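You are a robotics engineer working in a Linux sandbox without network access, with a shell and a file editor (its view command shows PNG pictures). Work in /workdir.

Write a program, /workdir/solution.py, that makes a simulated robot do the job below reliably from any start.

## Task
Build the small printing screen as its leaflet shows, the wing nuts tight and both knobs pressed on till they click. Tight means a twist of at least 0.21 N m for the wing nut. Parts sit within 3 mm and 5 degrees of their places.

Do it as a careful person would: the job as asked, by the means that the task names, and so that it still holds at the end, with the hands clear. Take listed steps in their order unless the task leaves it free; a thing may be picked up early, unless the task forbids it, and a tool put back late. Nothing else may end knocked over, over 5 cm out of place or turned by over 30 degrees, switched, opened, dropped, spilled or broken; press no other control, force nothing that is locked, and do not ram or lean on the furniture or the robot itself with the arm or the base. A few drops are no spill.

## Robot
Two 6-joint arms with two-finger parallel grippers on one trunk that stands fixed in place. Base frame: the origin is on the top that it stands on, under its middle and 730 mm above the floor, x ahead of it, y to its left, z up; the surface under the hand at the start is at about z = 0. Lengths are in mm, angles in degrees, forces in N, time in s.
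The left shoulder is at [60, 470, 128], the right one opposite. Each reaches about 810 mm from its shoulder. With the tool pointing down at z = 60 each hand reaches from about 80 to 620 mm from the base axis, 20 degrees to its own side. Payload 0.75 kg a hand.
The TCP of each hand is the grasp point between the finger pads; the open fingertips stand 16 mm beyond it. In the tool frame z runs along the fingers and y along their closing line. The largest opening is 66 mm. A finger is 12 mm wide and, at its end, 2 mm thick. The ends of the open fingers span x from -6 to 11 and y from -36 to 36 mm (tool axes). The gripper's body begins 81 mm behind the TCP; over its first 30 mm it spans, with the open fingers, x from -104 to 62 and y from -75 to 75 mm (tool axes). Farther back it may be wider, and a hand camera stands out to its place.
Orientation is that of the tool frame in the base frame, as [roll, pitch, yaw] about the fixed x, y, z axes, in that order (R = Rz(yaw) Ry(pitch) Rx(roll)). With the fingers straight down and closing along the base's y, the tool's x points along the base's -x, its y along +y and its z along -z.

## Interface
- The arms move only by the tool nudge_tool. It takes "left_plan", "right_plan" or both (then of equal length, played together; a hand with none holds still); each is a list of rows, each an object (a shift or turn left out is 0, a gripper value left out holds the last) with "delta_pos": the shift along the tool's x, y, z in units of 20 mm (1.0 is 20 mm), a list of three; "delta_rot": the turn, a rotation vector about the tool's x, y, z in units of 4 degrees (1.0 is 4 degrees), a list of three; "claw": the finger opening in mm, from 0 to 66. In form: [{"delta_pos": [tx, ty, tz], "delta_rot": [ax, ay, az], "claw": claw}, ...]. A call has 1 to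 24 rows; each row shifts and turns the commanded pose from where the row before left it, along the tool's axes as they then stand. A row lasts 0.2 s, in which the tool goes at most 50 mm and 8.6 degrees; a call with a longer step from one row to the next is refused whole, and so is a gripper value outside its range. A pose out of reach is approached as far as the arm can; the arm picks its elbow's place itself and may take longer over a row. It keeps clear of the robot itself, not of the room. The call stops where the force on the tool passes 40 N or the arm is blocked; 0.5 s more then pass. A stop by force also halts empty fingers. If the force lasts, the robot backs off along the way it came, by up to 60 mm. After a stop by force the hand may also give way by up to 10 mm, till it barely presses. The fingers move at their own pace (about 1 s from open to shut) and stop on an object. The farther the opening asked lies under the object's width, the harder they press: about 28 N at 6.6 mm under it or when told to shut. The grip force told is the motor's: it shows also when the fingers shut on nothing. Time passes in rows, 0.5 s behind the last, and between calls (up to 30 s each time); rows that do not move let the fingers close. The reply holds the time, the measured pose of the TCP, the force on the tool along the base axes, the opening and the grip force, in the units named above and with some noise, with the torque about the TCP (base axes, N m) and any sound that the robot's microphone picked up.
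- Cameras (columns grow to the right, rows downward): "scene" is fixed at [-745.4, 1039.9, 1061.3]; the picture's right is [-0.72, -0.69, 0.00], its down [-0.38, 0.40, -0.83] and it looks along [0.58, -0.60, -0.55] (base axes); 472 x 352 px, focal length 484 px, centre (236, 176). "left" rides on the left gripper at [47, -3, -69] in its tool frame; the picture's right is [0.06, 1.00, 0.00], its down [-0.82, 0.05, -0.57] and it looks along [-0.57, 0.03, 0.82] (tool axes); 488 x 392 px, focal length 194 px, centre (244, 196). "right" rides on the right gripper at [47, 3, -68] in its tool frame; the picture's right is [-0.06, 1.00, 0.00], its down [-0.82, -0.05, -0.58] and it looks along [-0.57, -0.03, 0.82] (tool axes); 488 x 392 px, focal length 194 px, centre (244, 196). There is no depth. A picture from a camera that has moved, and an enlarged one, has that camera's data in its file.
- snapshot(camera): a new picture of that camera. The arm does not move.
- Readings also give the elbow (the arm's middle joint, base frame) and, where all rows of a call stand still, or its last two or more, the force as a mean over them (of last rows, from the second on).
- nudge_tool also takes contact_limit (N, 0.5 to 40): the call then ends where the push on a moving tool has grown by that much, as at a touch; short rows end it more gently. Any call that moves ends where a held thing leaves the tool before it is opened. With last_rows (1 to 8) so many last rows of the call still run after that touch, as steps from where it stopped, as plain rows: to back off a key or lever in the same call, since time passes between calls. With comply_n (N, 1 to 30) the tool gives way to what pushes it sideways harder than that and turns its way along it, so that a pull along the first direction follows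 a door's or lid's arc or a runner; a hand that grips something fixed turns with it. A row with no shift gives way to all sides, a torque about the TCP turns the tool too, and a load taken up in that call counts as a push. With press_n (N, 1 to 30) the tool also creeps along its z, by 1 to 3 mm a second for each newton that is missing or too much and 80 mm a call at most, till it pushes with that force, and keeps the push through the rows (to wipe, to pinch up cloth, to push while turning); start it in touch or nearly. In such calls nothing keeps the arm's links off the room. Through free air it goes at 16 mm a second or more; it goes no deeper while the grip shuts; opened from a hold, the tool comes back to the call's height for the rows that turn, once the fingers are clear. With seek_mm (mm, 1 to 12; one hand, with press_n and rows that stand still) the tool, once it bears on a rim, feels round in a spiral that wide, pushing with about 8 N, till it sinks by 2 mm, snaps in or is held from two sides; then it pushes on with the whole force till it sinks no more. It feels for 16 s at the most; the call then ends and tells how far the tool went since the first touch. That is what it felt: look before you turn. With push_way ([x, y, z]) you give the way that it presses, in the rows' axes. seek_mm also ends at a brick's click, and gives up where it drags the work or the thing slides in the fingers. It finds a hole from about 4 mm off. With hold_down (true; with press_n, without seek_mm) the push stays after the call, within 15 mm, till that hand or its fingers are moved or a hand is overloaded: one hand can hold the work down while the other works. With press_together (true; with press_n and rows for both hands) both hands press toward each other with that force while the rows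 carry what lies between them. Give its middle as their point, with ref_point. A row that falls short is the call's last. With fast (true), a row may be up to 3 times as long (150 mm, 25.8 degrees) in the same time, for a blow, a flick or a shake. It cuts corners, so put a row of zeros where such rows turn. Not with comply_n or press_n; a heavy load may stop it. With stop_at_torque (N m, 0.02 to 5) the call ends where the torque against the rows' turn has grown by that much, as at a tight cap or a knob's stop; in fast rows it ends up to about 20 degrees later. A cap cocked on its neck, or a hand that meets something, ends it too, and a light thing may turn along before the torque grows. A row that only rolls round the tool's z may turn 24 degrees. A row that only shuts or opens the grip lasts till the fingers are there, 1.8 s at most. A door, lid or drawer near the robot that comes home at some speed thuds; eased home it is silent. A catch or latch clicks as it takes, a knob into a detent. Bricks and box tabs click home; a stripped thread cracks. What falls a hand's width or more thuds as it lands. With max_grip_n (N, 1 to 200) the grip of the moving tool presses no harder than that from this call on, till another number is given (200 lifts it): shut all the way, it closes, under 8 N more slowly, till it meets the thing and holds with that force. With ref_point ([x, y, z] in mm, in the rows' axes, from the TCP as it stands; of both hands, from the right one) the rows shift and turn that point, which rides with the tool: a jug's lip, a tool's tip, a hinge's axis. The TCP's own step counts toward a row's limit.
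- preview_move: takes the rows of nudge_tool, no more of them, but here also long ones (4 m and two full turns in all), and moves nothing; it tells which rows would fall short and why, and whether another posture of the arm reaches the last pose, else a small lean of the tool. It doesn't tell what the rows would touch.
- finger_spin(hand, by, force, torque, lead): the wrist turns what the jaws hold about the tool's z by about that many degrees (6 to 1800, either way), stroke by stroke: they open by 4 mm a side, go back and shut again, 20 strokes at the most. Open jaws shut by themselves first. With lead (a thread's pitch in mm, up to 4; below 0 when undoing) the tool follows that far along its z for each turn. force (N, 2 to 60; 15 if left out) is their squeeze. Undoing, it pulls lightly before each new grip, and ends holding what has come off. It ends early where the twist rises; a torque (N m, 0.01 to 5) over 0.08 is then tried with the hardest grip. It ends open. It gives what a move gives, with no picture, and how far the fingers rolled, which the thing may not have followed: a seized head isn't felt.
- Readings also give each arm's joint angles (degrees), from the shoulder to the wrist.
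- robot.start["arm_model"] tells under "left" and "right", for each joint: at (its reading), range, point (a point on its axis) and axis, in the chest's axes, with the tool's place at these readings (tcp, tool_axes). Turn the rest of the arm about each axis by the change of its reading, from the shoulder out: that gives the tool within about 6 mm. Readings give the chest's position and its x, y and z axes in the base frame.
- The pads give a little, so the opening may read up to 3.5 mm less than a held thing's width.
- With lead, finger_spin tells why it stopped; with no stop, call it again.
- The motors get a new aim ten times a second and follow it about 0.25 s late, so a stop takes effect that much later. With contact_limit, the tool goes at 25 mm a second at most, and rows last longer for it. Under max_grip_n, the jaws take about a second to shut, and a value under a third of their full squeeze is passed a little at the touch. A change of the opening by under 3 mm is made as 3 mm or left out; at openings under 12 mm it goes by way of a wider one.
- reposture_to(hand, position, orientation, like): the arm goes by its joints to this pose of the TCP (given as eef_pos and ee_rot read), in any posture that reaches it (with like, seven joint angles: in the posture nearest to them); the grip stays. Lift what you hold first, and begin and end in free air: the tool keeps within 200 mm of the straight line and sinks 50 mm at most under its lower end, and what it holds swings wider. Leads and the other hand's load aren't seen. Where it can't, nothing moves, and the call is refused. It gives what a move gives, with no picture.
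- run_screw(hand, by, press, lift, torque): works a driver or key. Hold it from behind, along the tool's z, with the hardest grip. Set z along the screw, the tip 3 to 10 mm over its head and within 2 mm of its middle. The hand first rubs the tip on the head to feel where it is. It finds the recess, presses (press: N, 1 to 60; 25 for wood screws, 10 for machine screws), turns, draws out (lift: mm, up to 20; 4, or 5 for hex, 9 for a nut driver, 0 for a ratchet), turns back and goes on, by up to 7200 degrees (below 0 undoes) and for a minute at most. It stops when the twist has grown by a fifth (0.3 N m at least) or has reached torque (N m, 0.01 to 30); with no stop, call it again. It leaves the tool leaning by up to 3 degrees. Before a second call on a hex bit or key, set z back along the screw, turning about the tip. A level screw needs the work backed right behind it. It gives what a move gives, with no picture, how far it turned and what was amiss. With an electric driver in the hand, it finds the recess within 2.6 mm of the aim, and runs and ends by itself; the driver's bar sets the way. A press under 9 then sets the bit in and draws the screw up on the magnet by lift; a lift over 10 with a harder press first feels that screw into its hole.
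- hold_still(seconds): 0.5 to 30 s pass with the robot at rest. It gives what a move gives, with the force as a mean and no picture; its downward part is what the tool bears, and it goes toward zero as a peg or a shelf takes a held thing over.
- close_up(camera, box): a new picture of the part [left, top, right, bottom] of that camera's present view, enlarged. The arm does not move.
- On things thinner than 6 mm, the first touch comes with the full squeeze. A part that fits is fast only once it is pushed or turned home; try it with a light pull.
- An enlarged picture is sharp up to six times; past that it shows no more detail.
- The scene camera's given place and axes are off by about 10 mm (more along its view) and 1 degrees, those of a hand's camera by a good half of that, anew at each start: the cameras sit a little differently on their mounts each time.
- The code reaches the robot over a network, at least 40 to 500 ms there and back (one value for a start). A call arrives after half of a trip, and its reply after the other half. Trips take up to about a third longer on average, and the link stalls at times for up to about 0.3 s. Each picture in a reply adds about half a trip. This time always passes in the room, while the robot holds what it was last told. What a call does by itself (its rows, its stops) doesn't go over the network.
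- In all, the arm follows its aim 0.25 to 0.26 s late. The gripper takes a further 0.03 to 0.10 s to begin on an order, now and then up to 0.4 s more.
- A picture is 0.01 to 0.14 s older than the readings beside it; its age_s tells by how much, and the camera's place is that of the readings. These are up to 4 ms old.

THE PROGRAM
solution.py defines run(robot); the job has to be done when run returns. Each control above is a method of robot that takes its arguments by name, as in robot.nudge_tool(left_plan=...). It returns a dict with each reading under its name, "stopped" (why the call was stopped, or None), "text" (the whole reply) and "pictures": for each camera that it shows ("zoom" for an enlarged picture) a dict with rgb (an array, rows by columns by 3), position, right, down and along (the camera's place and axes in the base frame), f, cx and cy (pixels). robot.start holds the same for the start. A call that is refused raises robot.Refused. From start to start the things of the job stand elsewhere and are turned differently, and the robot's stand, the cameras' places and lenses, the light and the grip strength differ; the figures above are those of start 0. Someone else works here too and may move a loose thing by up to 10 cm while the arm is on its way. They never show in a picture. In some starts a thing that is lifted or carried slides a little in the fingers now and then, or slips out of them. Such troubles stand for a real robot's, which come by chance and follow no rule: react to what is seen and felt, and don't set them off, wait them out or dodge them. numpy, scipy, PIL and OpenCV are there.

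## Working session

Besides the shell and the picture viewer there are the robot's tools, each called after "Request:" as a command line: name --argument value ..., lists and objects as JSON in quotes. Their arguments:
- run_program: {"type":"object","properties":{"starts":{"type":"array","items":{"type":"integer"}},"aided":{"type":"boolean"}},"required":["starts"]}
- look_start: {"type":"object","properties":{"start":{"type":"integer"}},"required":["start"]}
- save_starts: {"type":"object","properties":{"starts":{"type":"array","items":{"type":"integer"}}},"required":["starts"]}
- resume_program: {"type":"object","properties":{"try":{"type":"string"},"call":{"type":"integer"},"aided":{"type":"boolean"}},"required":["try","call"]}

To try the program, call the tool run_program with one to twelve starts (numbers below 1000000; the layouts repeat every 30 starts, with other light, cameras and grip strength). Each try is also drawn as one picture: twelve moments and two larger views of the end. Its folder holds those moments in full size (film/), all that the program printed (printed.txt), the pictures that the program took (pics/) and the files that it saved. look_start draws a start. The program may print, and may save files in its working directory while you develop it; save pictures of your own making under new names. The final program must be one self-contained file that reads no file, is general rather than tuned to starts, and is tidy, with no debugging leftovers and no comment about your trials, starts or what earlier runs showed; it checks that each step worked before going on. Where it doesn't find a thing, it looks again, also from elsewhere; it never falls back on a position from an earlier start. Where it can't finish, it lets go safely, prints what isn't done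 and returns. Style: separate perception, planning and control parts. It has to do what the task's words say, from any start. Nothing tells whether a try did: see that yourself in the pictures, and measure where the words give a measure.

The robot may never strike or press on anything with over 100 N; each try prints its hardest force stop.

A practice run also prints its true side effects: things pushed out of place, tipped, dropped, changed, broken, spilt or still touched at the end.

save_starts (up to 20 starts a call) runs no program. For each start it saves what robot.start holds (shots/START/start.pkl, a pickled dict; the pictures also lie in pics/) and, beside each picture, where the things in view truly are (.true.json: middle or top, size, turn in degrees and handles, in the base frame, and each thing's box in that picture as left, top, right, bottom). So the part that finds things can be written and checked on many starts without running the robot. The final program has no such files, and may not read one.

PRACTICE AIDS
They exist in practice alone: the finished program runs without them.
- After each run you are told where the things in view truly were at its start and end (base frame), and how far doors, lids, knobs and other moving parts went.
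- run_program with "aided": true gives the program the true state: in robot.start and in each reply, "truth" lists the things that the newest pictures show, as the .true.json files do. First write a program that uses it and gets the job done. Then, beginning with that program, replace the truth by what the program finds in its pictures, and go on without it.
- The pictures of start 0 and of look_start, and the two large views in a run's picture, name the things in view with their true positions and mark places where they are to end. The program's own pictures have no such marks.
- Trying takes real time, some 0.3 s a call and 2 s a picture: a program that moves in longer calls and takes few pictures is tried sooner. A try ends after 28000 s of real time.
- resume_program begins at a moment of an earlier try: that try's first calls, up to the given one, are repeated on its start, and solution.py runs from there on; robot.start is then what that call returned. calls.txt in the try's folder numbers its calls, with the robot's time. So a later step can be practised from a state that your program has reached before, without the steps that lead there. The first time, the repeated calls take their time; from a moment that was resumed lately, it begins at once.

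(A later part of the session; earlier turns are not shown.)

```bash
cd /workdir && cat src/i_skills.py
```

```text
# ======================================================================================
# Control: looking at, taking, carrying and placing parts
# ======================================================================================

NUT_GRIP_HEIGHT = 18.5
TWIST_WANTED = 0.38
STEADYING_FORCE = 10.0
MOST_DIPS = 14


class Missed(Exception):
    """A step did not turn out as planned; the parts must be looked for again."""


def around(T, kind, margin=9.0):
    """Points round a part, to frame a close-up."""
    return apply(T, kind.middle + (kind.corners - kind.middle) * (1 + 2 * margin / kind.size))


def pin_tips(kind, goal):
    return apply(goal, pin_places(kind) + (0, 0, kind.drop + 10 * (kind is SHORT_BAR)))


def round_point(p, half):
    """Points round a place, to frame a close-up."""
    return p + half * np.array(list(itertools.product((-1, 1), repeat=3)))


def level_x(tool):
    """The level direction from the fingers toward the camera's side."""
    return unit(tool[:3, 0] * (1, 1, 0))


class Hand:
    """The skills of one arm."""

    def __init__(self, arm, scene):
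        self.arm, self.scene, self.side, self.room = arm, scene, arm.side, arm.room
        self.part, self.held, self.width, self.origin = None, None, 0.0, None
        self.parked = False

    # ---- moving ----

    def load(self):
        tips = fingertips(round(self.arm.gap))
        return tips if self.part is None else np.vstack([tips, apply(self.held, self.part.kind.corners)])

    def raised(self, tool, height=CARRY_HEIGHT):
        """The pose over this one at which fingers and load are at least this high, and a bar somewhat higher."""
        height += 14 * bool(self.part and self.part.kind in BARS)
        return self.arm.above(tool, max(0, height - apply(tool, self.load())[:, 2].min()))

    def rise(self, height=CARRY_HEIGHT):
        arm = self.arm
        if not arm.in_step:
            arm.sync()
        if self.raised(arm.tool, height)[2, 3] > arm.tool[2, 3] + 4:
            arm.line(self.raised(arm.tool, height))

    def travel(self, goal, claw=None):
        """Goes up, over everything, and down to the goal."""
        arm, self.parked = self.arm, False
        miss = pose_error(goal, arm.tool)
        if norm(miss[:2]) > 15 or norm(miss[3:]) > 8 or not arm.in_step:
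            self.rise()
            arm.swing(self.raised(goal), 30.0, claw=claw, load=self.load())
            arm.sync()
        if norm(pose_error(goal, arm.tool)) > 2.5 or claw is not None and abs(arm.gap - claw) > 2:
            arm.line(goal, claw=claw)

    def park(self):
        if not self.parked:
            self.rise(115)
            self.arm.swing(from_shoulder(self.side, 14, 320, 230), load=self.load())
            self.parked = True

    # ---- looking ----

    def check_pose(self, part, least=0.5):
        """Fits a part's pose anew from where the hand is; tells whether it was there."""
        kind = part.kind
        picture = self.arm.look() if kind in BARS else self.arm.look_closely(around(part.pose, kind, 11))
        fit = refit(picture, kind, part.pose, self.scene.before(part))
        keep('check', picture, (kind.model, fit.pose))
        note('check', kind.name, fit.quality, fit.count, pose_error(fit.pose, part.pose))
        if fit.quality > least:
            part.pose = fit.pose
        return fit.quality > least

    def inspect(self, part, view):
        """Finds out what a roughly known small part is and how it lies; tells whether one was there."""
        p, scene = part.middle, self.scene
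        self.travel(view, 66)
        picture = self.arm.look_closely(p + WASHER.corners * (2.8, 2.8, 8) - (0, 0, 10))
        missing = [kind for kind in SMALL_PARTS if scene.open_seats(kind)]
        found = small_part_at(picture, p, scene.floors_near(p), missing, part.kind, scene.blockers([part], -1.0))
        keep('inspect', picture, *([(found.kind.model, found.pose)] if found else []))
        note('inspect', self.side, part.kind.name, p, *([found.kind.name, found.middle - p, tilt_of(found.pose)] if found else []))
        if found:
            part.kind, part.pose, part.seen_closely = found.kind, found.pose, True
        return bool(found)

    def measure_hold(self, pictures):
        """Fits where the part sits between the fingers."""
        fit = fit_in_fingers([picture.relative_to(picture.tool) for picture in pictures], self.part.kind, self.held)
        keep('hold', pictures[-1].relative_to(pictures[-1].tool), (self.part.kind.model, fit.pose))
        note('hold', fit.quality, fit.count, pose_error(fit.pose, self.held))
        if fit.quality > 0.35:
            self.held = fit.pose
        return fit.quality > 0.35

    def frame_of_hold(self):
        """Points that frame the held part for a close-up; of a bar, the end beyond the fingers."""
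        kind, now = self.part.kind, self.arm.tool @ self.held
        far_end = min(apply(now, pin_places(kind)), key=lambda p: p @ level_x(self.arm.tool))
        return round_point(far_end + 12 * UP, 18) if kind in BARS else around(now, kind, 7)

    def look_at_hold(self):
        self.check_hold()
        wide = [self.arm.look()] if self.part.kind in BARS else []
        return self.measure_hold(wide + [self.arm.look_closely(self.frame_of_hold())])

    def things_before_panel(self, modelled):
        held = [(self.part.kind.model, self.arm.tool @ self.held, 0.7)] if self.part else []
        return held + self.scene.blockers([self.part] + modelled)

    def measure_panel(self, pictures):
        """Fits the panel's pose as this arm sees it from here."""
        scene = self.scene
        model, modelled = scene.assembly()
        blockers, start = self.things_before_panel(modelled), levelled(scene.panel, 0)
        search = (6, 4, 3, 2, 1.2, 0.7, 0.4)
        fit = fit_model(pictures, model, start, (0.5, 0.5, 3, 5, 5, 2), search, None, blockers)
        if fit.quality < 0.75:
            starts = [shift(x, y) @ start for x, y in rectangle(7, 7)] + [start @ pose(rot_z(turn)) for turn in (-4, 4)]
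            again = best_fit(pictures, model, starts, (0.5, 0.5, 4, 8, 8, 2), search, blockers)
            fit = again if again.quality > fit.quality + 0.05 else fit
        keep('panel', pictures[0], (model, fit.pose))
        note('panel', fit.quality, fit.count, pose_error(fit.pose, start))
        if fit.quality < 0.45:
            raise Missed("the panel is not where it was")
        scene.move_panel(fit.pose)

    # ---- taking and letting go ----

    def grasp(self, part, grip):
        """Shuts the fingers on a part, after a last look at it from just above."""
        arm, kind, before = self.arm, part.kind, part.pose
        self.travel(arm.above(grip.tool_for(before), 45), grip.opening)
        if not self.check_pose(part):
            part.seen_closely = kind in BARS
            raise Missed(f"a {kind.name} is not where it was")
        if abs(pose_error(part.pose, before)[5]) > 20 and kind not in (WASHER, KNOB):
            raise Missed(f"a {kind.name} has been turned")
        tool = shift(*(part.middle - apply(before, kind.middle))) @ grip.tool_for(before)
        if kind in BARS or kind is NUT:
            tool = turned_about(part.middle, rot_z(pose_error(part.pose, before)[5])) @ tool
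        clear = part.blocks()[0][3] + 4 - apply(tool, fingertips(grip.opening))[:, 2].min()
        arm.come_down(tool, 1.8 if kind in BARS else 1.2, clear, 1.5 * grip.touch)
        if grip.touch:
            arm.relax()
        note('at grip', pose_error(tool, arm.tool))
        arm.set_grip(0)
        note('gripped', arm.gap, arm.squeeze, pose_error(tool, arm.tool))
        if not grip.holds(arm.gap):
            raise Missed(f"the fingers did not close on a {kind.name}")
        self.part, self.width, self.origin = part, arm.gap, part.pose
        self.held = squared(kind, inverse(arm.tool) @ part.pose)

    def take(self, part, grip):
        """Lifts a part; a bar may sag in the fingers and is then lifted higher."""
        self.grasp(part, grip)
        self.rise()
        self.width = self.arm.gap if abs(self.arm.gap - self.width) < 5 else self.width
        self.check_hold()
        if part.kind in BARS:
            self.look_at_hold()
            self.rise()

    def check_hold(self):
        if abs(self.arm.gap - self.width) > 3.5:
            self.part = None
            raise Missed("a part slipped out of the fingers")

    def release(self, spare=13):
        self.part.pose = self.arm.tool @ self.held
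        self.part = None
        self.arm.set_grip(min(self.width + spare, 66))

    def put(self, goal, look=True):
        """Sets the held part down so that it has this pose when it is let go."""
        arm, kind, planned = self.arm, self.part.kind, goal @ inverse(self.held)
        floor = self.scene.floor_under(apply(goal, kind.middle), [self.part])
        self.travel(arm.above(planned, 30))
        if look:
            self.look_at_hold()
        for share in (1, 0.66, 0.33, 0):
            tool = blend(planned, goal @ inverse(self.held), share)
            lowest = min(kind.model.lowest(tool @ self.held), apply(tool, fingertips(round(arm.gap)))[:, 2].min())
            tool = shift(z=floor - lowest) @ tool
            if self.room.reachable(self.side, tool, 1):
                break
        arm.come_down(tool, 3.0, beyond=1.5)
        note('put', share, pose_error(tool, arm.tool), 'tilt', tilt_of(arm.tool @ self.held))
        arm.relax()
        tipping = kind in BARS and abs(tool[2, 1]) > 0.45
        self.release(8 if tipping else 13)
        if tipping:
            self.back_out()
        self.rise()

    def back_out(self):
        """Draws a banked hand level away from a bar: the upper finger tips it over, the lower one slides out."""
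        arm = self.arm
        away = -unit(arm.tool[:3, 1] * (1, 1, 0)) * np.sign(arm.tool[2, 1])
        for distance in (38, 28, 18):
            goal = shift(*distance * away + 2 * UP) @ arm.tool
            if self.room.reachable(self.side, goal, 1):
                return arm.line(goal, 6)

    def pull_panel(self, bar, grip, goal):
        """Slides the panel to a goal by one of its bars."""
        arm, scene = self.arm, self.scene
        self.grasp(bar, grip)
        self.part, start = None, levelled(scene.panel, 0)
        handle = inverse(start) @ shift(z=2) @ arm.tool
        miss = pose_error(goal, start)
        count = int(max(norm(miss[:2]) / 8, abs(miss[5]) / 2)) + 1
        arm.follow([arm.joints(blend(start, goal, t) @ handle) for t in np.r_[0, eased(count)]], rest=1)
        arm.dip(2)
        scene.move_panel(levelled(arm.tool @ inverse(handle), 0))
        arm.set_grip(grip.opening)
        self.rise(100)
        self.measure_panel([arm.look()])

    # ---- mounting ----

    def view_of_pins(self, goal):
        """A pose near a goal from which the camera looks as steeply as it can past the held part at the nearest pin."""
        kind, seated = self.part.kind, goal @ inverse(self.held)
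        over, ahead = shift(z=kind.drop + (22 if kind in BARS else 16)) @ seated, level_x(seated)
        camera = over @ self.arm.calibration.mount()
        to_tip = max(pin_tips(kind, goal), key=lambda tip: tip @ ahead) - camera[:3, 3]
        slant = max(np.degrees(np.arctan2(-camera[:3, 2] @ ahead, -camera[2, 2])) - 35, -12 * (kind in BARS))
        along = to_tip @ ahead - to_tip[2] * np.tan(np.radians(slant))
        if kind in BARS:
            inward = unit((self.scene.panel - goal)[:3, 3] * (1, 1, 0))
            offsets = [share * along * ahead + aside * inward for share in (1, 0.7, 0) for aside in (26, -26)]
        else:
            offsets = [min(share * along, -17) * ahead for share in (1, 0.7, 0)]
        views = (shift(*offset) @ over for offset in offsets)
        return next((view for view in views if self.room.reachable(self.side, view, 1)), self.arm.above(seated, kind.drop + 22))

    def aim(self, seat):
        """Measures the held part and its pins from one place; `seat` is its goal in the panel's frame.

        Returns that goal as this arm sees it.
        """
        kind, arm, scene = self.part.kind, self.arm, self.scene
        self.travel(self.view_of_pins(scene.panel @ seat))
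        self.check_hold()
        pictures = [arm.look()]
        self.measure_panel(pictures)
        goal = scene.panel @ seat
        subjects = [round_point(tip, 9) for tip in pin_tips(kind, goal) if pictures[0].inside(pictures[0].project(tip), 8)]
        pictures += [arm.look_closely(points) for points in subjects + [self.frame_of_hold()]]
        if not self.measure_hold([pictures[0], pictures[-1]]):
            raise Missed(f"the {kind.name} in the fingers can't be made out")
        carriers = scene.mounted(SHORT_BAR) if kind is KNOB else []
        hiding = [(kind.model, arm.tool @ self.held, 0.7)] + scene.blockers([self.part] + carriers, 0.0)
        spread = (0.1, 0.1, 0.4 if kind in BARS else 0.01, 1.2, 1.2, 1.0 if kind in BARS else 0.05)
        starts = [goal] + [shift(x, y) @ goal for x, y in rectangle(1.3, 1.3)]
        fit = best_fit(pictures[1:-1], kind.pins, starts, spread, (2, 1.3, 0.8, 0.5, 0.3), hiding)
        keep('pins', pictures[1], (kind.pins, fit.pose))
        keep('pinsb', pictures[-2], (kind.pins, fit.pose))
        note('pins', len(pictures) - 2, fit.quality, fit.count, pose_error(fit.pose, goal))
        return fit.pose if fit.quality > 0.45 else goal

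    def heights_over(self, goal):
        """How far the held part is above its goal, at each pin."""
        places = pin_places(self.part.kind)
        return (apply(self.arm.tool @ self.held, places) - apply(goal, places))[:, 2]

    def set_on_pins(self, goal):
        """Lines the held part up just above the pins and dips it onto them."""
        arm, kind = self.arm, self.part.kind
        entry = shift(z=kind.drop) @ goal @ inverse(self.held)
        pins = apply(self.held, pin_places(kind))
        arm.line(arm.swung_up(entry, 20 if kind in BARS else 14))
        arm.settle(arm.swung_up(entry, 6 if kind in (NUT, KNOB) else 5), 0.7 if kind in BARS else 0.45, pins)
        arm.dip(self.heights_over(goal).mean() - kind.drop + (1 if kind is NUT else 5.5), 5 * (kind is KNOB))

    def pins_entered(self, goal):
        """For each pin, whether the held part has sunk below its tip."""
        self.look_at_hold()
        note('on pins', self.heights_over(goal) - self.part.kind.drop, tilt_of(self.arm.tool @ self.held))
        return (self.heights_over(goal) < self.part.kind.drop - 1.5) & (tilt_of(self.arm.tool @ self.held) < 10)

    def slide_to(self, T):
        """Moves the held part, or the place where it was held, straight to a pose."""
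        self.arm.line(T @ inverse(self.held), 6)
        note('slid', pose_error(self.arm.tool @ self.held, T))

    def hanging_bar(self, goal):
        """The pose of a bar that has been let go on its studs, and how high its ends are over its goal."""
        kind = self.part.kind
        ends = pin_places(kind)
        heights = [(0, 0), (9, 9), (9, 0), (0, 9), (18, 18), (18, 0), (0, 18)]
        starts = [goal @ pose(rot_y(np.degrees(b - a) / (2 * ends[0, 0])), (0, 0, (a + b) / 2)) for a, b in heights]
        picture = self.arm.look()
        fit = best_fit([picture], kind.model, starts, (1.5, 1.5, 2, 3, 3, 3), (5, 3, 2, 1.2, 0.7, 0.4))
        keep('ends', picture, (kind.model, fit.pose))
        note('ends', fit.quality, (apply(fit.pose, ends) - apply(goal, ends))[:, 2], pose_error(fit.pose, goal)[:2])
        return fit.pose, (apply(fit.pose, ends) - apply(goal, ends))[:, 2]

    def seat_bar(self, goal):
        """Lets a bar slide down its studs, pushed outward so that the laps' shoulders clear each other.

        Where an end catches, the bar is lifted a little and pushed away from that end as well.
        """
        arm, kind = self.arm, self.part.kind
        push = outward = unit((goal - self.scene.panel)[:3, 3] * (1, 1, 0))
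        if kind is LONG_BAR:
            self.slide_to(shift(z=14) @ goal)
        height = self.heights_over(goal).mean()
        lifted = shift(z=4 if kind is LONG_BAR and height < 16.5 else height) @ goal
        for attempt in range(4):
            self.slide_to(shift(*4.5 * push) @ lifted)
            arm.set_grip(self.width + 16)
            caught, ends = self.hanging_bar(goal)
            if ends.max() < 3.5:
                return True
            way = np.sign(ends[1] - ends[0]) if abs(ends[1] - ends[0]) > 4 else (-1) ** attempt
            push, lifted = outward + way * goal[:3, 0], shift(z=3.5) @ caught
            self.slide_to(shift(z=-1) @ caught)
            arm.set_grip(0)
            self.held = squared(kind, inverse(arm.tool) @ caught)
            self.slide_to(lifted)
        return False

    def click_in(self, went_too_far):
        """Pushes harder and harder till a click is heard; tells whether one was."""
        arm = self.arm
        for force in range(4, 33, 4):
            if "snap" in arm.sounds or went_too_far() or arm.push > 32:
                break
            arm.dip(1.5, force)
        note('pushed', force, arm.sounds, arm.reply[self.side + "_contact_force"])
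        arm.relax()
        return "snap" in arm.sounds

    def hangs_on_thread(self, goal):
        """Whether the washer has stayed close under the held wing nut as that was lifted."""
        arm = self.arm
        self.check_hold()
        picture = arm.look_closely(around(arm.tool @ self.held, NUT, 12) - 3 * UP)
        self.measure_hold([picture])
        nut = arm.tool @ self.held
        starts = [levelled(T, z) for T in (goal, nut) for z in (goal[2, 3] - WASHER_HEIGHT, nut[2, 3] - 6)]
        washer = best_fit([picture], WASHER.model, starts, (1, 1, 0.01, 1, 1, 2), (3, 2, 1.2, 0.7, 0.4), [(NUT.model, nut, 0.5)])
        keep('lift', picture, (NUT.model, nut), (WASHER.model, washer.pose))
        note('lifted', pose_error(nut, goal)[:3], 'washer', washer.quality, (nut - washer.pose)[:3, 3], arm.push)
        apart = nut[:3, 3] - washer.pose[:3, 3]
        return apart[2] < 9.5 and norm(apart[:2]) < 3.5 if washer.quality > 0.45 else arm.push < -5.5

    def start_nut(self, goal):
        """Turns the held wing nut on the stud's tip, and tries with a light pull whether it has caught."""
        arm = self.arm
        middle, half = arm.slack(arm.q)
        arm.send([arm.q + middle + (0, half[1] / 2, 0, 0, 0, 0)])
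        angle = min(120 - arm.q[5], 240)
        if arm.roll(angle, 15):
            raise Missed("a wing nut did not go on its thread")
        down = arm.tool
        for lift in (7, 10):
            arm.line(shift(z=lift) @ arm.tool)
            if self.hangs_on_thread(goal):
                arm.line(down)
                return True
        if arm.roll(-angle):
            raise Blocked("the hand can't turn back")
        return False

    def bring_home(self, goal):
        """Takes the held part from its pins' tips as far down as it goes in the grip; tells at which pins it went."""
        part = self.part
        if part.kind is NUT:
            return np.array([self.start_nut(goal)])
        entered = self.pins_entered(goal)
        if part.kind in BARS and entered.all():
            return entered & self.seat_bar(goal)
        if part.kind in BARS:
            heights = self.heights_over(goal) - part.kind.drop
            return (heights < -3.5) & (heights < heights.max() - 3)
        if entered.all() and part.kind is KNOB:
            self.arm.sounds = ""
            self.slide_to(shift(z=2) @ goal)
            part.fast = self.click_in(lambda: self.heights_over(goal)[0] < -4)
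        return entered

    def find_pins(self, seat):
        """Dips the held part here and there round its measured pins till it goes on them."""
        arm, kind, search = self.arm, self.part.kind, PinSearch(self.part.kind)
        lever = np.radians(pin_places(kind)[0, 0]) or 1.0
        for _ in range(MOST_DIPS):
            measured, offset = self.aim(seat), search.best_offset()
            if kind is NUT and (tilt_of(self.held) < 173 or norm(self.held[:2, 3]) > 3.3):
                raise Missed("a wing nut sits askew in the fingers")
            axes = rot_z(yaw_of(measured if kind in BARS else arm.tool))
            goal = shift(*axes[:, :2] @ offset[:2]) @ measured @ pose(rot_z(offset[2] / lever))
            self.set_on_pins(goal)
            landed = pose_error(arm.tool @ self.held, measured)
            landed = np.r_[landed[:3] @ axes[:, :2], landed[5] * lever * (kind in BARS)]
            note('offset', offset, 'landed', landed)
            went_in = self.bring_home(goal)
            if went_in.all():
                return
            search.learn((offset + landed) / 2, went_in)
            arm.line(arm.above(arm.tool, max(kind.drop + 8 - self.heights_over(goal).min(), 0)))
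        raise Missed(f"a {kind.name} did not go on")

    def mount(self, index, seat):
        """Puts the held part on the seat with this index; `seat` is its goal in the panel's frame."""
        part = self.part
        self.find_pins(seat)
        self.arm.relax()
        self.release()
        part.seat = index
        self.rise()
        if not self.sits_right(part):
            part.seat, part.fast, part.seen_closely = None, False, False
            raise Missed(f"a {part.kind.name} does not sit right")
        part.fast |= part.kind in (*BARS, WASHER)

    def sits_right(self, part):
        """Looks whether a part is on its seat; a wing nut may still be high on its thread."""
        kind, scene = part.kind, self.scene
        scene.snap_to_seat(part)
        self.measure_panel([self.arm.look()])
        seen = self.check_pose(part, 0.35) and scene.is_at_seat(part, part.seat)
        note('sits', seen, pose_error(part.pose, scene.seat_pose(kind, part.seat)))
        scene.snap_to_seat(part)
        return seen

    # ---- making fast ----

    def press_on(self, tool):
        """Brings the shut fingertips down on something whose place is tied to the panel."""
        arm, on_panel = self.arm, inverse(self.scene.panel) @ tool
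        self.travel(arm.above(tool, 50), 44)
        self.measure_panel([arm.look()])
        tool = self.scene.panel @ on_panel
        arm.set_grip(0)
        arm.come_down(tool, 1.8, 12, 1)
        note('press on', pose_error(tool, arm.tool))

    def keep_pressing(self):
        if self.arm.push < 0.6 * STEADYING_FORCE:
            self.arm.dip(1, STEADYING_FORCE)
            note('helper', self.arm.push)

    def press_knob(self, knob, tool):
        """Presses a knob home from above."""
        self.arm.sounds = ""
        self.press_on(tool)
        clicked = self.click_in(lambda: self.arm.tool[2, 3] < tool[2, 3] - 6)
        self.rise(90)
        self.arm.set_grip(44)
        knob.fast = True
        if not (self.sits_right(knob) or clicked):
            knob.seat, knob.fast = None, False
            raise Missed("a knob did not click home")

    def over_nut(self, nut, across, height, wrist):
        """The upright tool over a nut, turned by `across` to its wings, with the wrist as near this angle as may be."""
        tools = [tool_pose(nut.pose[:3, 3] + (0, 0, height), yaw_of(nut.pose) + across + flip) for flip in (0, 180)]
        return min(tools, key=lambda tool: abs(solve_joints(self.side, tool)[5] - wrist))

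    def find_nut(self, nut, tool):
        """Turns the open hand to a pose's heading and measures the nut from there."""
        arm = self.arm
        turn = solve_joints(self.side, tool)[5] - solve_joints(self.side, arm.tool)[5]
        if abs(turn) > 3 and arm.roll(turn):
            raise Blocked("the hand can't turn back")
        if not self.check_pose(nut, 0.45):
            raise Missed("a wing nut is not on its stud")
        nut.pose = levelled(nut.pose)

    def close_in(self, tool, across):
        """Brings the open fingers round a nut, unless they are there already."""
        arm = self.arm
        miss = pose_error(tool, arm.tool)
        if abs(miss[5]) > 4 and arm.roll(-miss[5]):
            raise Blocked("the hand can't turn to a wing nut")
        if norm(miss[:2]) > across or abs(miss[2]) > 1.5 or norm(miss[3:5]) > 2:
            arm.come_down(tool, 0.7 * across, min(-miss[2], 22))

    def turn_with(self, nut, action):
        """Does something with the fingers shut on a nut, and keeps track of how far that has turned."""
        arm = self.arm
        arm.set_grip(0)
        before = arm.q[5]
        result = action()
        angle = arm.q[5] - before
        nut.pose = shift(z=-angle / 360) @ nut.pose @ pose(rot_z(-angle))
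        note('turned', angle, arm.gap, arm.torque, arm.reply[self.side + "_contact_force"])
        if arm.in_step:
            arm.relax()
        arm.set_grip(44)
        if not arm.in_step:
            arm.sync()
        return result

    def spin_nut(self, nut):
        """Half a turn by the wings' tips; tells whether the nut met resistance."""
        arm = self.arm
        self.find_nut(nut, self.over_nut(nut, 90, NUT_GRIP_HEIGHT, -65))
        tool = self.over_nut(nut, 90, NUT_GRIP_HEIGHT, arm.q[5])
        self.close_in(tool, 1.4)
        note('spin', pose_error(tool, arm.tool), 'height', nut.pose[2, 3] - self.scene.seat_pose(NUT, nut.seat)[2, 3])
        return bool(self.turn_with(nut, lambda: arm.roll(min(180, 155 - arm.q[5]), 10, stop_at_torque=0.12)))

    def twist_nut(self, nut):
        """Up to a sixth of a turn by the boss, till the twist is well over the least; returns the twist read."""
        arm = self.arm
        self.find_nut(nut, self.over_nut(nut, -15, NUT_GRIP_HEIGHT, -40))
        tool = self.over_nut(nut, -15, NUT_GRIP_HEIGHT, arm.q[5]) @ shift(x=-3.2)
        self.close_in(tool, 1.0)

        def twist_harder():
            unloaded, turned_by, twists = arm.torque, 0, [0.0]
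            while turned_by < 66 and min(twists[-2:]) < TWIST_WANTED and twists[-1] < TWIST_WANTED + 0.08:
                step = 6 if twists[-1] < 0.2 else 3 if twists[-1] < TWIST_WANTED else 1
                turned_by += step
                if arm.roll(step):
                    break
                twists.append(arm.torque)
            note('twist', arm.gap, unloaded, twists)
            return max(twists)
        return self.turn_with(nut, twist_harder)

    def screw_down(self, nut, steady_frame):
        """Runs a started nut down and tightens it; `steady_frame` is called before each turn."""
        resisting = False
        for _ in range(26):
            steady_frame()
            if not resisting:
                resisting = self.spin_nut(nut)
                continue
            twist_read = self.twist_nut(nut)
            if twist_read >= TWIST_WANTED:
                nut.fast = True
                return
            resisting = twist_read > 0.16
        raise Missed("a wing nut does not get tight")
```

```bash
cd /workdir && dev/n.sh 053_start9 0 99999 220 | head -90
```

```text
7 mount 0.99
37 calibrated 9 [0.7 0.3 0.4 0.4 0.5 0.5 1 0.3 0.3]
41 mount 0.99
71 calibrated 17 [0.7 0.4 0.4 0.4 0.6 0.6 1.1 0.3 0.3 0.5 0.4 0.3 0.5 0.4 0.3 0.3 0.4]
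145 panel again [0.9, 0.92, 0.89, 0.9, 0.83] [-0.3 0.7 -0.1 -0 -0.1 -0]
145 strip 268.0 1 0.75 long bar [342.2 149.3 -0.7] 0.45
145 strip 268.0 1 0.73 long bar [369.2 227.4 -1.9] 1.04
145 strip 214.0 2 0.77 short bar [431.3 -244.2 1.2] 0.22
145 strip 214.0 2 0.62 short bar [361.6 -386.8 1.6] 0.28
145 spots 0.65[264 -534] 0.64[634 -440] 0.60[364 332] 0.60[280 376] 0.60[296 316] 0.58[350 392] 0.51[172 -368] 0.46[156 -314] 0.45[540 -308] 0.44[496 -532] 0.13[338 -78] 0.13[330 -30] 0.12[560 -572] 0.09[352 -32]
145 survey [362.1 -47.8] -78.99 wall -634.0 long bar[342 149 9] long bar[369 228 8] short bar[431 -244 17] short bar[362 -387 18] knob[264 -534 15] knob[634 -440 15] washer[364 332 18] washer[280 376 18] washer[296 316 1
150 transfer left long bar [342.3 149.3 9.3] tilt 0.45 -> 1 [277.7 -64.2 2] 0.0 cost 5.95 leans 180.0 179.55
154 check long bar 0.96 281 [-2.1 -0.5 0.3 0.2 -0.6 0]
156 settled 1 0.2 [0 -0 -0 -0.2 0.1 0.1]
157 settled 0 0.55 [0 -0 -0 -0.2 0.1 0.1]
158 at grip [-0 -0.1 -0.9 0.2 0.1 0]
159 gripped 27.2 24.8 [0.1 -0.1 -0.8 0.2 0 -0]
161 hold 0.92 417 [-0.8 0.4 0.4 -0.3 -0.2 0.1]
167 panel 0.8 130 [0.3 -0.8 0.3 -0.1 0.1 0.1]
167 hold 0.94 435 [-0.1 -0.1 -0.2 0 0.1 -0.1]
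167 pins 2 0.92 306 [-0.4 -0.2 -0.2 0 -0 0]
176 settled 3 1.21 [-0.1 -0.1 -0.6 -0.1 0.3 0.1]
177 offset [0 0 0] landed [0.3 0.5 -0.1]
177 hold 0.98 423 [-0.3 -0 -0.1 0 -0.4 -0.1]
177 on pins [-3.6 -3.6] 0.32
180 slid [0.2 -0.9 3.1 -0.3 -0.2 -0.2]
181 slid [1.5 0.7 0.9 -0.1 -0.1 0.1]
182 ends 0.95 [-0.6 -0.7] [-2.8 -0.6]
187 panel 0.92 216 [-3.2 -0.6 0.2 0.3 -0.3 0.4]
187 check long bar 0.98 266 [-0.4 1.7 0.3 -0.7 0 -0]
187 sits True [-0.4 1.7 0.3 -0.7 0 -0]
187 transfer left long bar [369.1 227.6 8.1] tilt 1.04 -> 0 [443.5 -32.1 2.7] 0.39 cost 14.11 leans 158.0 157.91
193 check long bar 0.95 303 [0.2 0.5 1.1 0.5 0.3 -0.1]
195 settled 1 0.49 [-0.1 0.1 -0.1 0.1 -0 -0.3]
196 settled 0 0.42 [-0.1 0.1 -0.1 0.1 -0 -0.3]
197 at grip [0.2 0.9 0.5 -0.1 -0 -0]
198 gripped 27.2 24.8 [0.2 0.9 0.6 -0.1 -0 -0]
200 hold 0.9 448 [-1.3 0.4 -0 -0.2 0.2 -0]
206 panel 0.86 143 [0.3 0.1 0 -0 0.2 -0.3]
206 hold 0.93 460 [0 -0.3 -0.6 0.5 0.3 0.1]
206 pins 1 0.86 194 [0.1 -0.1 0.4 0 0 -0]
214 settled 3 1.03 [-0.2 -0 -0.3 0.1 0.1 -0.3]
215 offset [0 0 0] landed [1.1 0.3 0.4]
215 hold 0.94 462 [-0.2 0.1 0.3 -0 -0.1 0]
215 on pins [-6.7 -9.4] 1.0
218 slid [0.5 -0.4 2 0.1 -0.1 -0.2]
219 slid [-3.1 -1.8 -0 0 0.2 -0.2]
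220 ends 0.96 [-1.5 0] [1.1 0.1]
225 panel 0.87 160 [1.1 -0.9 0.6 0.1 0.7 -0.3]
225 check long bar 0.98 268 [-0 0.8 -0.4 -0.6 -0.3 0]
225 sits True [-0 0.8 -0.4 -0.6 -0.3 0]
231 transfer right short bar [431.4 -244.2 17.2] tilt 0.22 -> 0 [382.3 -163.9 2.1] 0.71 cost 1.84 leans 180.0 179.35
235 check short bar 0.89 308 [-0.4 0.9 -0.7 0.5 0 0]
237 settled 1 0.46 [-0.1 0.1 -0.2 0.1 0.2 -0]
238 settled 0 0.54 [-0.1 0.1 -0.2 0.1 0.2 -0]
239 at grip [-0.5 0.5 0.2 -0.1 -0.2 0.2]
240 gripped 27.0 25.0 [-0.6 0.8 1.4 0.1 -0.4 0.2]
242 hold 0.82 570 [-0.2 -0.2 0.4 0.1 -0.2 0]
248 panel 0.89 87 [-0.5 1 0.1 -0 -0.3 0.3]
248 hold 0.85 561 [-0.6 0 0.2 -0.3 0.1 -0.1]
248 pins 2 0.71 87 [-0.3 -0.8 -1.5 -0 0 0.1]
255 settled 1 0.7 [-0.1 -0 -0.1 0.1 0.1 0]
256 offset [0 0 0] landed [-1.4 -0 0.1]
256 hold 0.9 560 [0.2 -0 -0.1 -0 0.6 0.1]
256 on pins [-6.1 -3.1] 0.79
259 slid [-0.7 1.6 -0 0 0.2 -0.1]
260 ends 0.87 [2 13] [-0.7 -2.7]
262 slid [-0.2 -0.1 1.1 0.2 -0.2 0.1]
264 slid [-0.5 -0 0 -0.2 0.2 0]
265 slid [-2.8 2.6 0.9 0 0.1 0.4]
266 ends 0.85 [1.9 12.8] [1.9 -3.3]
268 slid [0.4 -0.4 0.6 0.2 0.1 -0.3]
270 slid [-0.8 -0.1 -0.9 -0.1 0.3 -0.2]
271 slid [-2.4 1.4 0.6 0 0.3 0.2]
272 ends 0.5 [3.7 18.8] [0.6 -3.9]
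274 slid [-1.1 0.6 0.8 0.2 0.2 -0]
276 slid [0.4 0 -0.4 -0.1 0.1 -0]
277 slid [-2.5 2.8 -0.1 0.2 -0 0.4]
278 ends 0.68 [5.5 11.6] [0.9 -3.5]
280 slid [0.5 -0.2 -0.1 -0.1 0.3 -0.2]
282 slid [-0 -0.8 -1.1 -0.2 0.2 0]
289 panel 0.87 87 [3.6 -5.3 0.5 -0.2 -0.5 1.3]
289 hold 0.87 560 [-7.3 -0.2 6.9 0 -1.8 -0.3]
289 pins 2 0.8 369 [0.7 -0.3 -0.6 -0 0.1 0.4]
298 settled 3 0.53 [-0.1 -0.1 -0.2 -0 0.1 -0.1]
299 offset [0.7 -0 -0.1] landed [-0.3 -0.2 -0.1]
299 hold 0.9 561 [0.1 -0 -0 0 0.1 0]
299 on pins [-6 -4.3] 0.65
302 slid [-0.8 1.7 0.8 0.1 0.1 0.2]
303 ends 0.91 [-0.6 0.6] [-0.3 -2.6]
```

```bash
cd /workdir && dev/n.sh 053_start9 303 99999 200 | head -70; ls runs/053_start9 | head -30
```

```text
303 ends 0.91 [-0.6 0.6] [-0.3 -2.6]
307 panel 0.88 162 [0.5 -3 0.5 -0.1 -0 0.2]
307 check short bar 0.91 291 [0.3 0.2 -0.2 0.5 0.2 -0.1]
307 sits True [0.3 0.2 -0.2 0.5 0.2 -0.1]
307 transfer right short bar [361.7 -386.8 17.6] tilt 0.28 -> 1 [338.9 56 2.3] 0.1 cost 11.61 leans 168.0 167.95
313 check short bar 0.88 290 [0.3 0.6 -0.2 0.2 0 0.1]
315 settled 1 0.49 [-0.2 0 -0.1 0.2 0.2 -0.3]
316 settled 0 0.49 [-0.2 0 -0.1 0.2 0.2 -0.3]
317 at grip [1.1 0.5 0.1 -0.4 -0.6 -0.1]
318 gripped 27.0 25.1 [1.5 0.6 0.6 -0.4 -0.8 -0.1]
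320 hold 0.86 573 [0.2 -0.2 1 -0.1 -0.2 0]
329 panel 0.8 99 [1.1 -0.4 0.4 0.3 -0 0.1]
329 hold 0.85 561 [-0.4 -0.3 0.2 0.1 -0.1 -0.1]
329 pins 2 0.41 72 [-0.6 -0.2 -0.6 -0 -0 0.1]
339 settled 4 1.32 [-0.1 -0 -0.4 0.1 0.2 -0]
340 offset [0 0 0] landed [0.1 1.1 -0.1]
340 hold 0.88 559 [0.2 0 -0.1 -0 0.2 0]
340 on pins [-0.6 -0.8] 0.42
349 panel 0.79 106 [0.1 0.2 0.5 0.2 -0.1 -0.1]
349 hold 0.87 559 [-0.1 -0 0.1 -0 -0.1 -0]
349 pins 2 0.89 137 [-0.2 -0.5 -0 -0 0 0.1]
357 settled 2 0.83 [-0.1 -0.2 -0.2 0.1 0.3 0]
358 offset [0.2 -0.3 0.1] landed [-0.1 -0.2 0.2]
358 hold 0.87 561 [0 0 -0.1 -0 0.3 0]
358 on pins [-0.5 -0.8] 0.22
367 panel 0.84 99 [0.1 0 0.6 -0 -0.1 0.1]
367 hold 0.85 571 [-0.3 -0 1.9 0.1 -0 -0]
367 pins 2 0.91 159 [-0.1 -0.7 0.1 -0 0 -0]
377 settled 4 0.81 [-0.1 0 -0.7 0 0.5 -0]
378 offset [-1.7 -0.2 -0] landed [-1.6 -0.5 0]
378 hold 0.87 563 [0 0 -0.2 0 -0.5 0.1]
378 on pins [-2 -0.6] 0.51
387 panel 0.8 105 [-0.1 0 0.3 0.2 -0 0]
387 hold 0.86 568 [-0.2 -0 0.1 0 -0 -0]
387 pins 2 0.93 198 [-0.2 -0.4 -0.3 -0 0 -0]
396 settled 3 0.98 [-0.2 0.2 -0.9 0.1 0.5 -0.2]
397 offset [1.4 -0.2 -0] landed [1 -0.4 0]
397 hold 0.87 569 [0.1 0 -0.1 -0 0.1 0]
397 on pins [-0 -0.4] 0.2
406 panel 0.82 98 [-0 -0.1 0.7 0.1 -0.1 -0]
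406 hold 0.86 569 [-0 -0 0.1 -0 -0.1 -0]
406 pins 2 0.89 108 [-0 -0.5 0.2 -0 0 -0]
414 settled 2 0.84 [-0.2 -0.1 -0.3 0.1 0.2 -0.1]
415 offset [2.2 0.4 -0.2] landed [2.4 -0.2 -0.2]
415 hold 0.87 564 [-0.1 0.1 1.5 -0.1 -0 -0]
415 on pins [-0.7 -0.8] 0.24
424 panel 0.82 99 [0 0.2 0.2 0.3 -0 -0.1]
424 hold 0.87 563 [-0.2 -0 0.2 0 -0.1 -0]
424 pins 2 0.92 155 [-0.2 -0.5 -0.2 -0 0 0.1]
433 settled 3 0.97 [-0 0 -0.5 -0.1 0.4 0.1]
434 offset [-1.2 0.4 -0.3] landed [-1.4 -0.4 -0.2]
434 hold 0.87 563 [0 0 -0.2 -0 -0.3 0]
434 on pins [-1.9 -0.3] 0.45
443 panel 0.81 105 [0.2 0.2 0.6 0.1 -0.1 0.2]
443 hold 0.87 563 [-0.1 -0 0.2 0 -0.1 -0]
443 pins 2 0.94 194 [-0 -0.6 -0 -0 0 -0]
451 settled 2 0.63 [-0.1 -0.1 -0.2 -0 0.1 0]
452 offset [0.7 0.9 0.1] landed [0.6 0.7 0.5]
452 hold 0.87 564 [0.1 0 -0.2 -0 -0.1 0]
452 on pins [-0.4 -0.6] 0.21
461 panel 0.79 101 [-0 -0.4 0.4 0.4 -0.1 -0]
461 hold 0.86 563 [-0.1 -0 0.1 -0 -0.1 -0]
461 pins 2 0.93 118 [-0 -0.2 -0.4 -0 0 -0.1]
469 settled 2 1.16 [-0.1 0.2 -0.8 -0.1 0.6 -0.1]
470 offset [-2.6 -0 -0.1] landed [-2 -0.6 -0.4]
470 hold 0.86 565 [-0.1 0 -0.2 -0 -1.1 0.1]
470 on pins [-2.6 0.9] 1.03
479 panel 0.79 102 [0.1 0.1 0.6 -0.1 -0.1 0]
479 hold 0.85 572 [-0.1 -0 0.1 -0 -0.1 -0]
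479 pins 2 0.93 251 [0 -0.5 0.1 -0 0 -0]
calls.pkl
calls.txt
ck_0146_longbar.bin
ck_0189_longbar.bin
ck_0227_shortbar.bin
ck_0309_shortbar.bin
ck_0613_shortbar.bin
ck_0682_shortbar.bin
ck_0759_shortbar.bin
ck_0834_shortbar.bin
ck_0903_shortbar.bin
ck_0980_shortbar.bin
film
film.png
k_0155_check.jpg
k_0155_check.pkl
k_0163_hold.jpg
k_0163_hold.pkl
k_0168_panel.jpg
k_0168_panel.pkl
k_0171_hold.jpg
k_0171_hold.pkl
k_0171_pins.jpg
k_0171_pins.pkl
k_0171_pinsb.jpg
k_0171_pinsb.pkl
k_0179_hold.jpg
k_0179_hold.pkl
k_0183_ends.jpg
k_0183_ends.pkl
```

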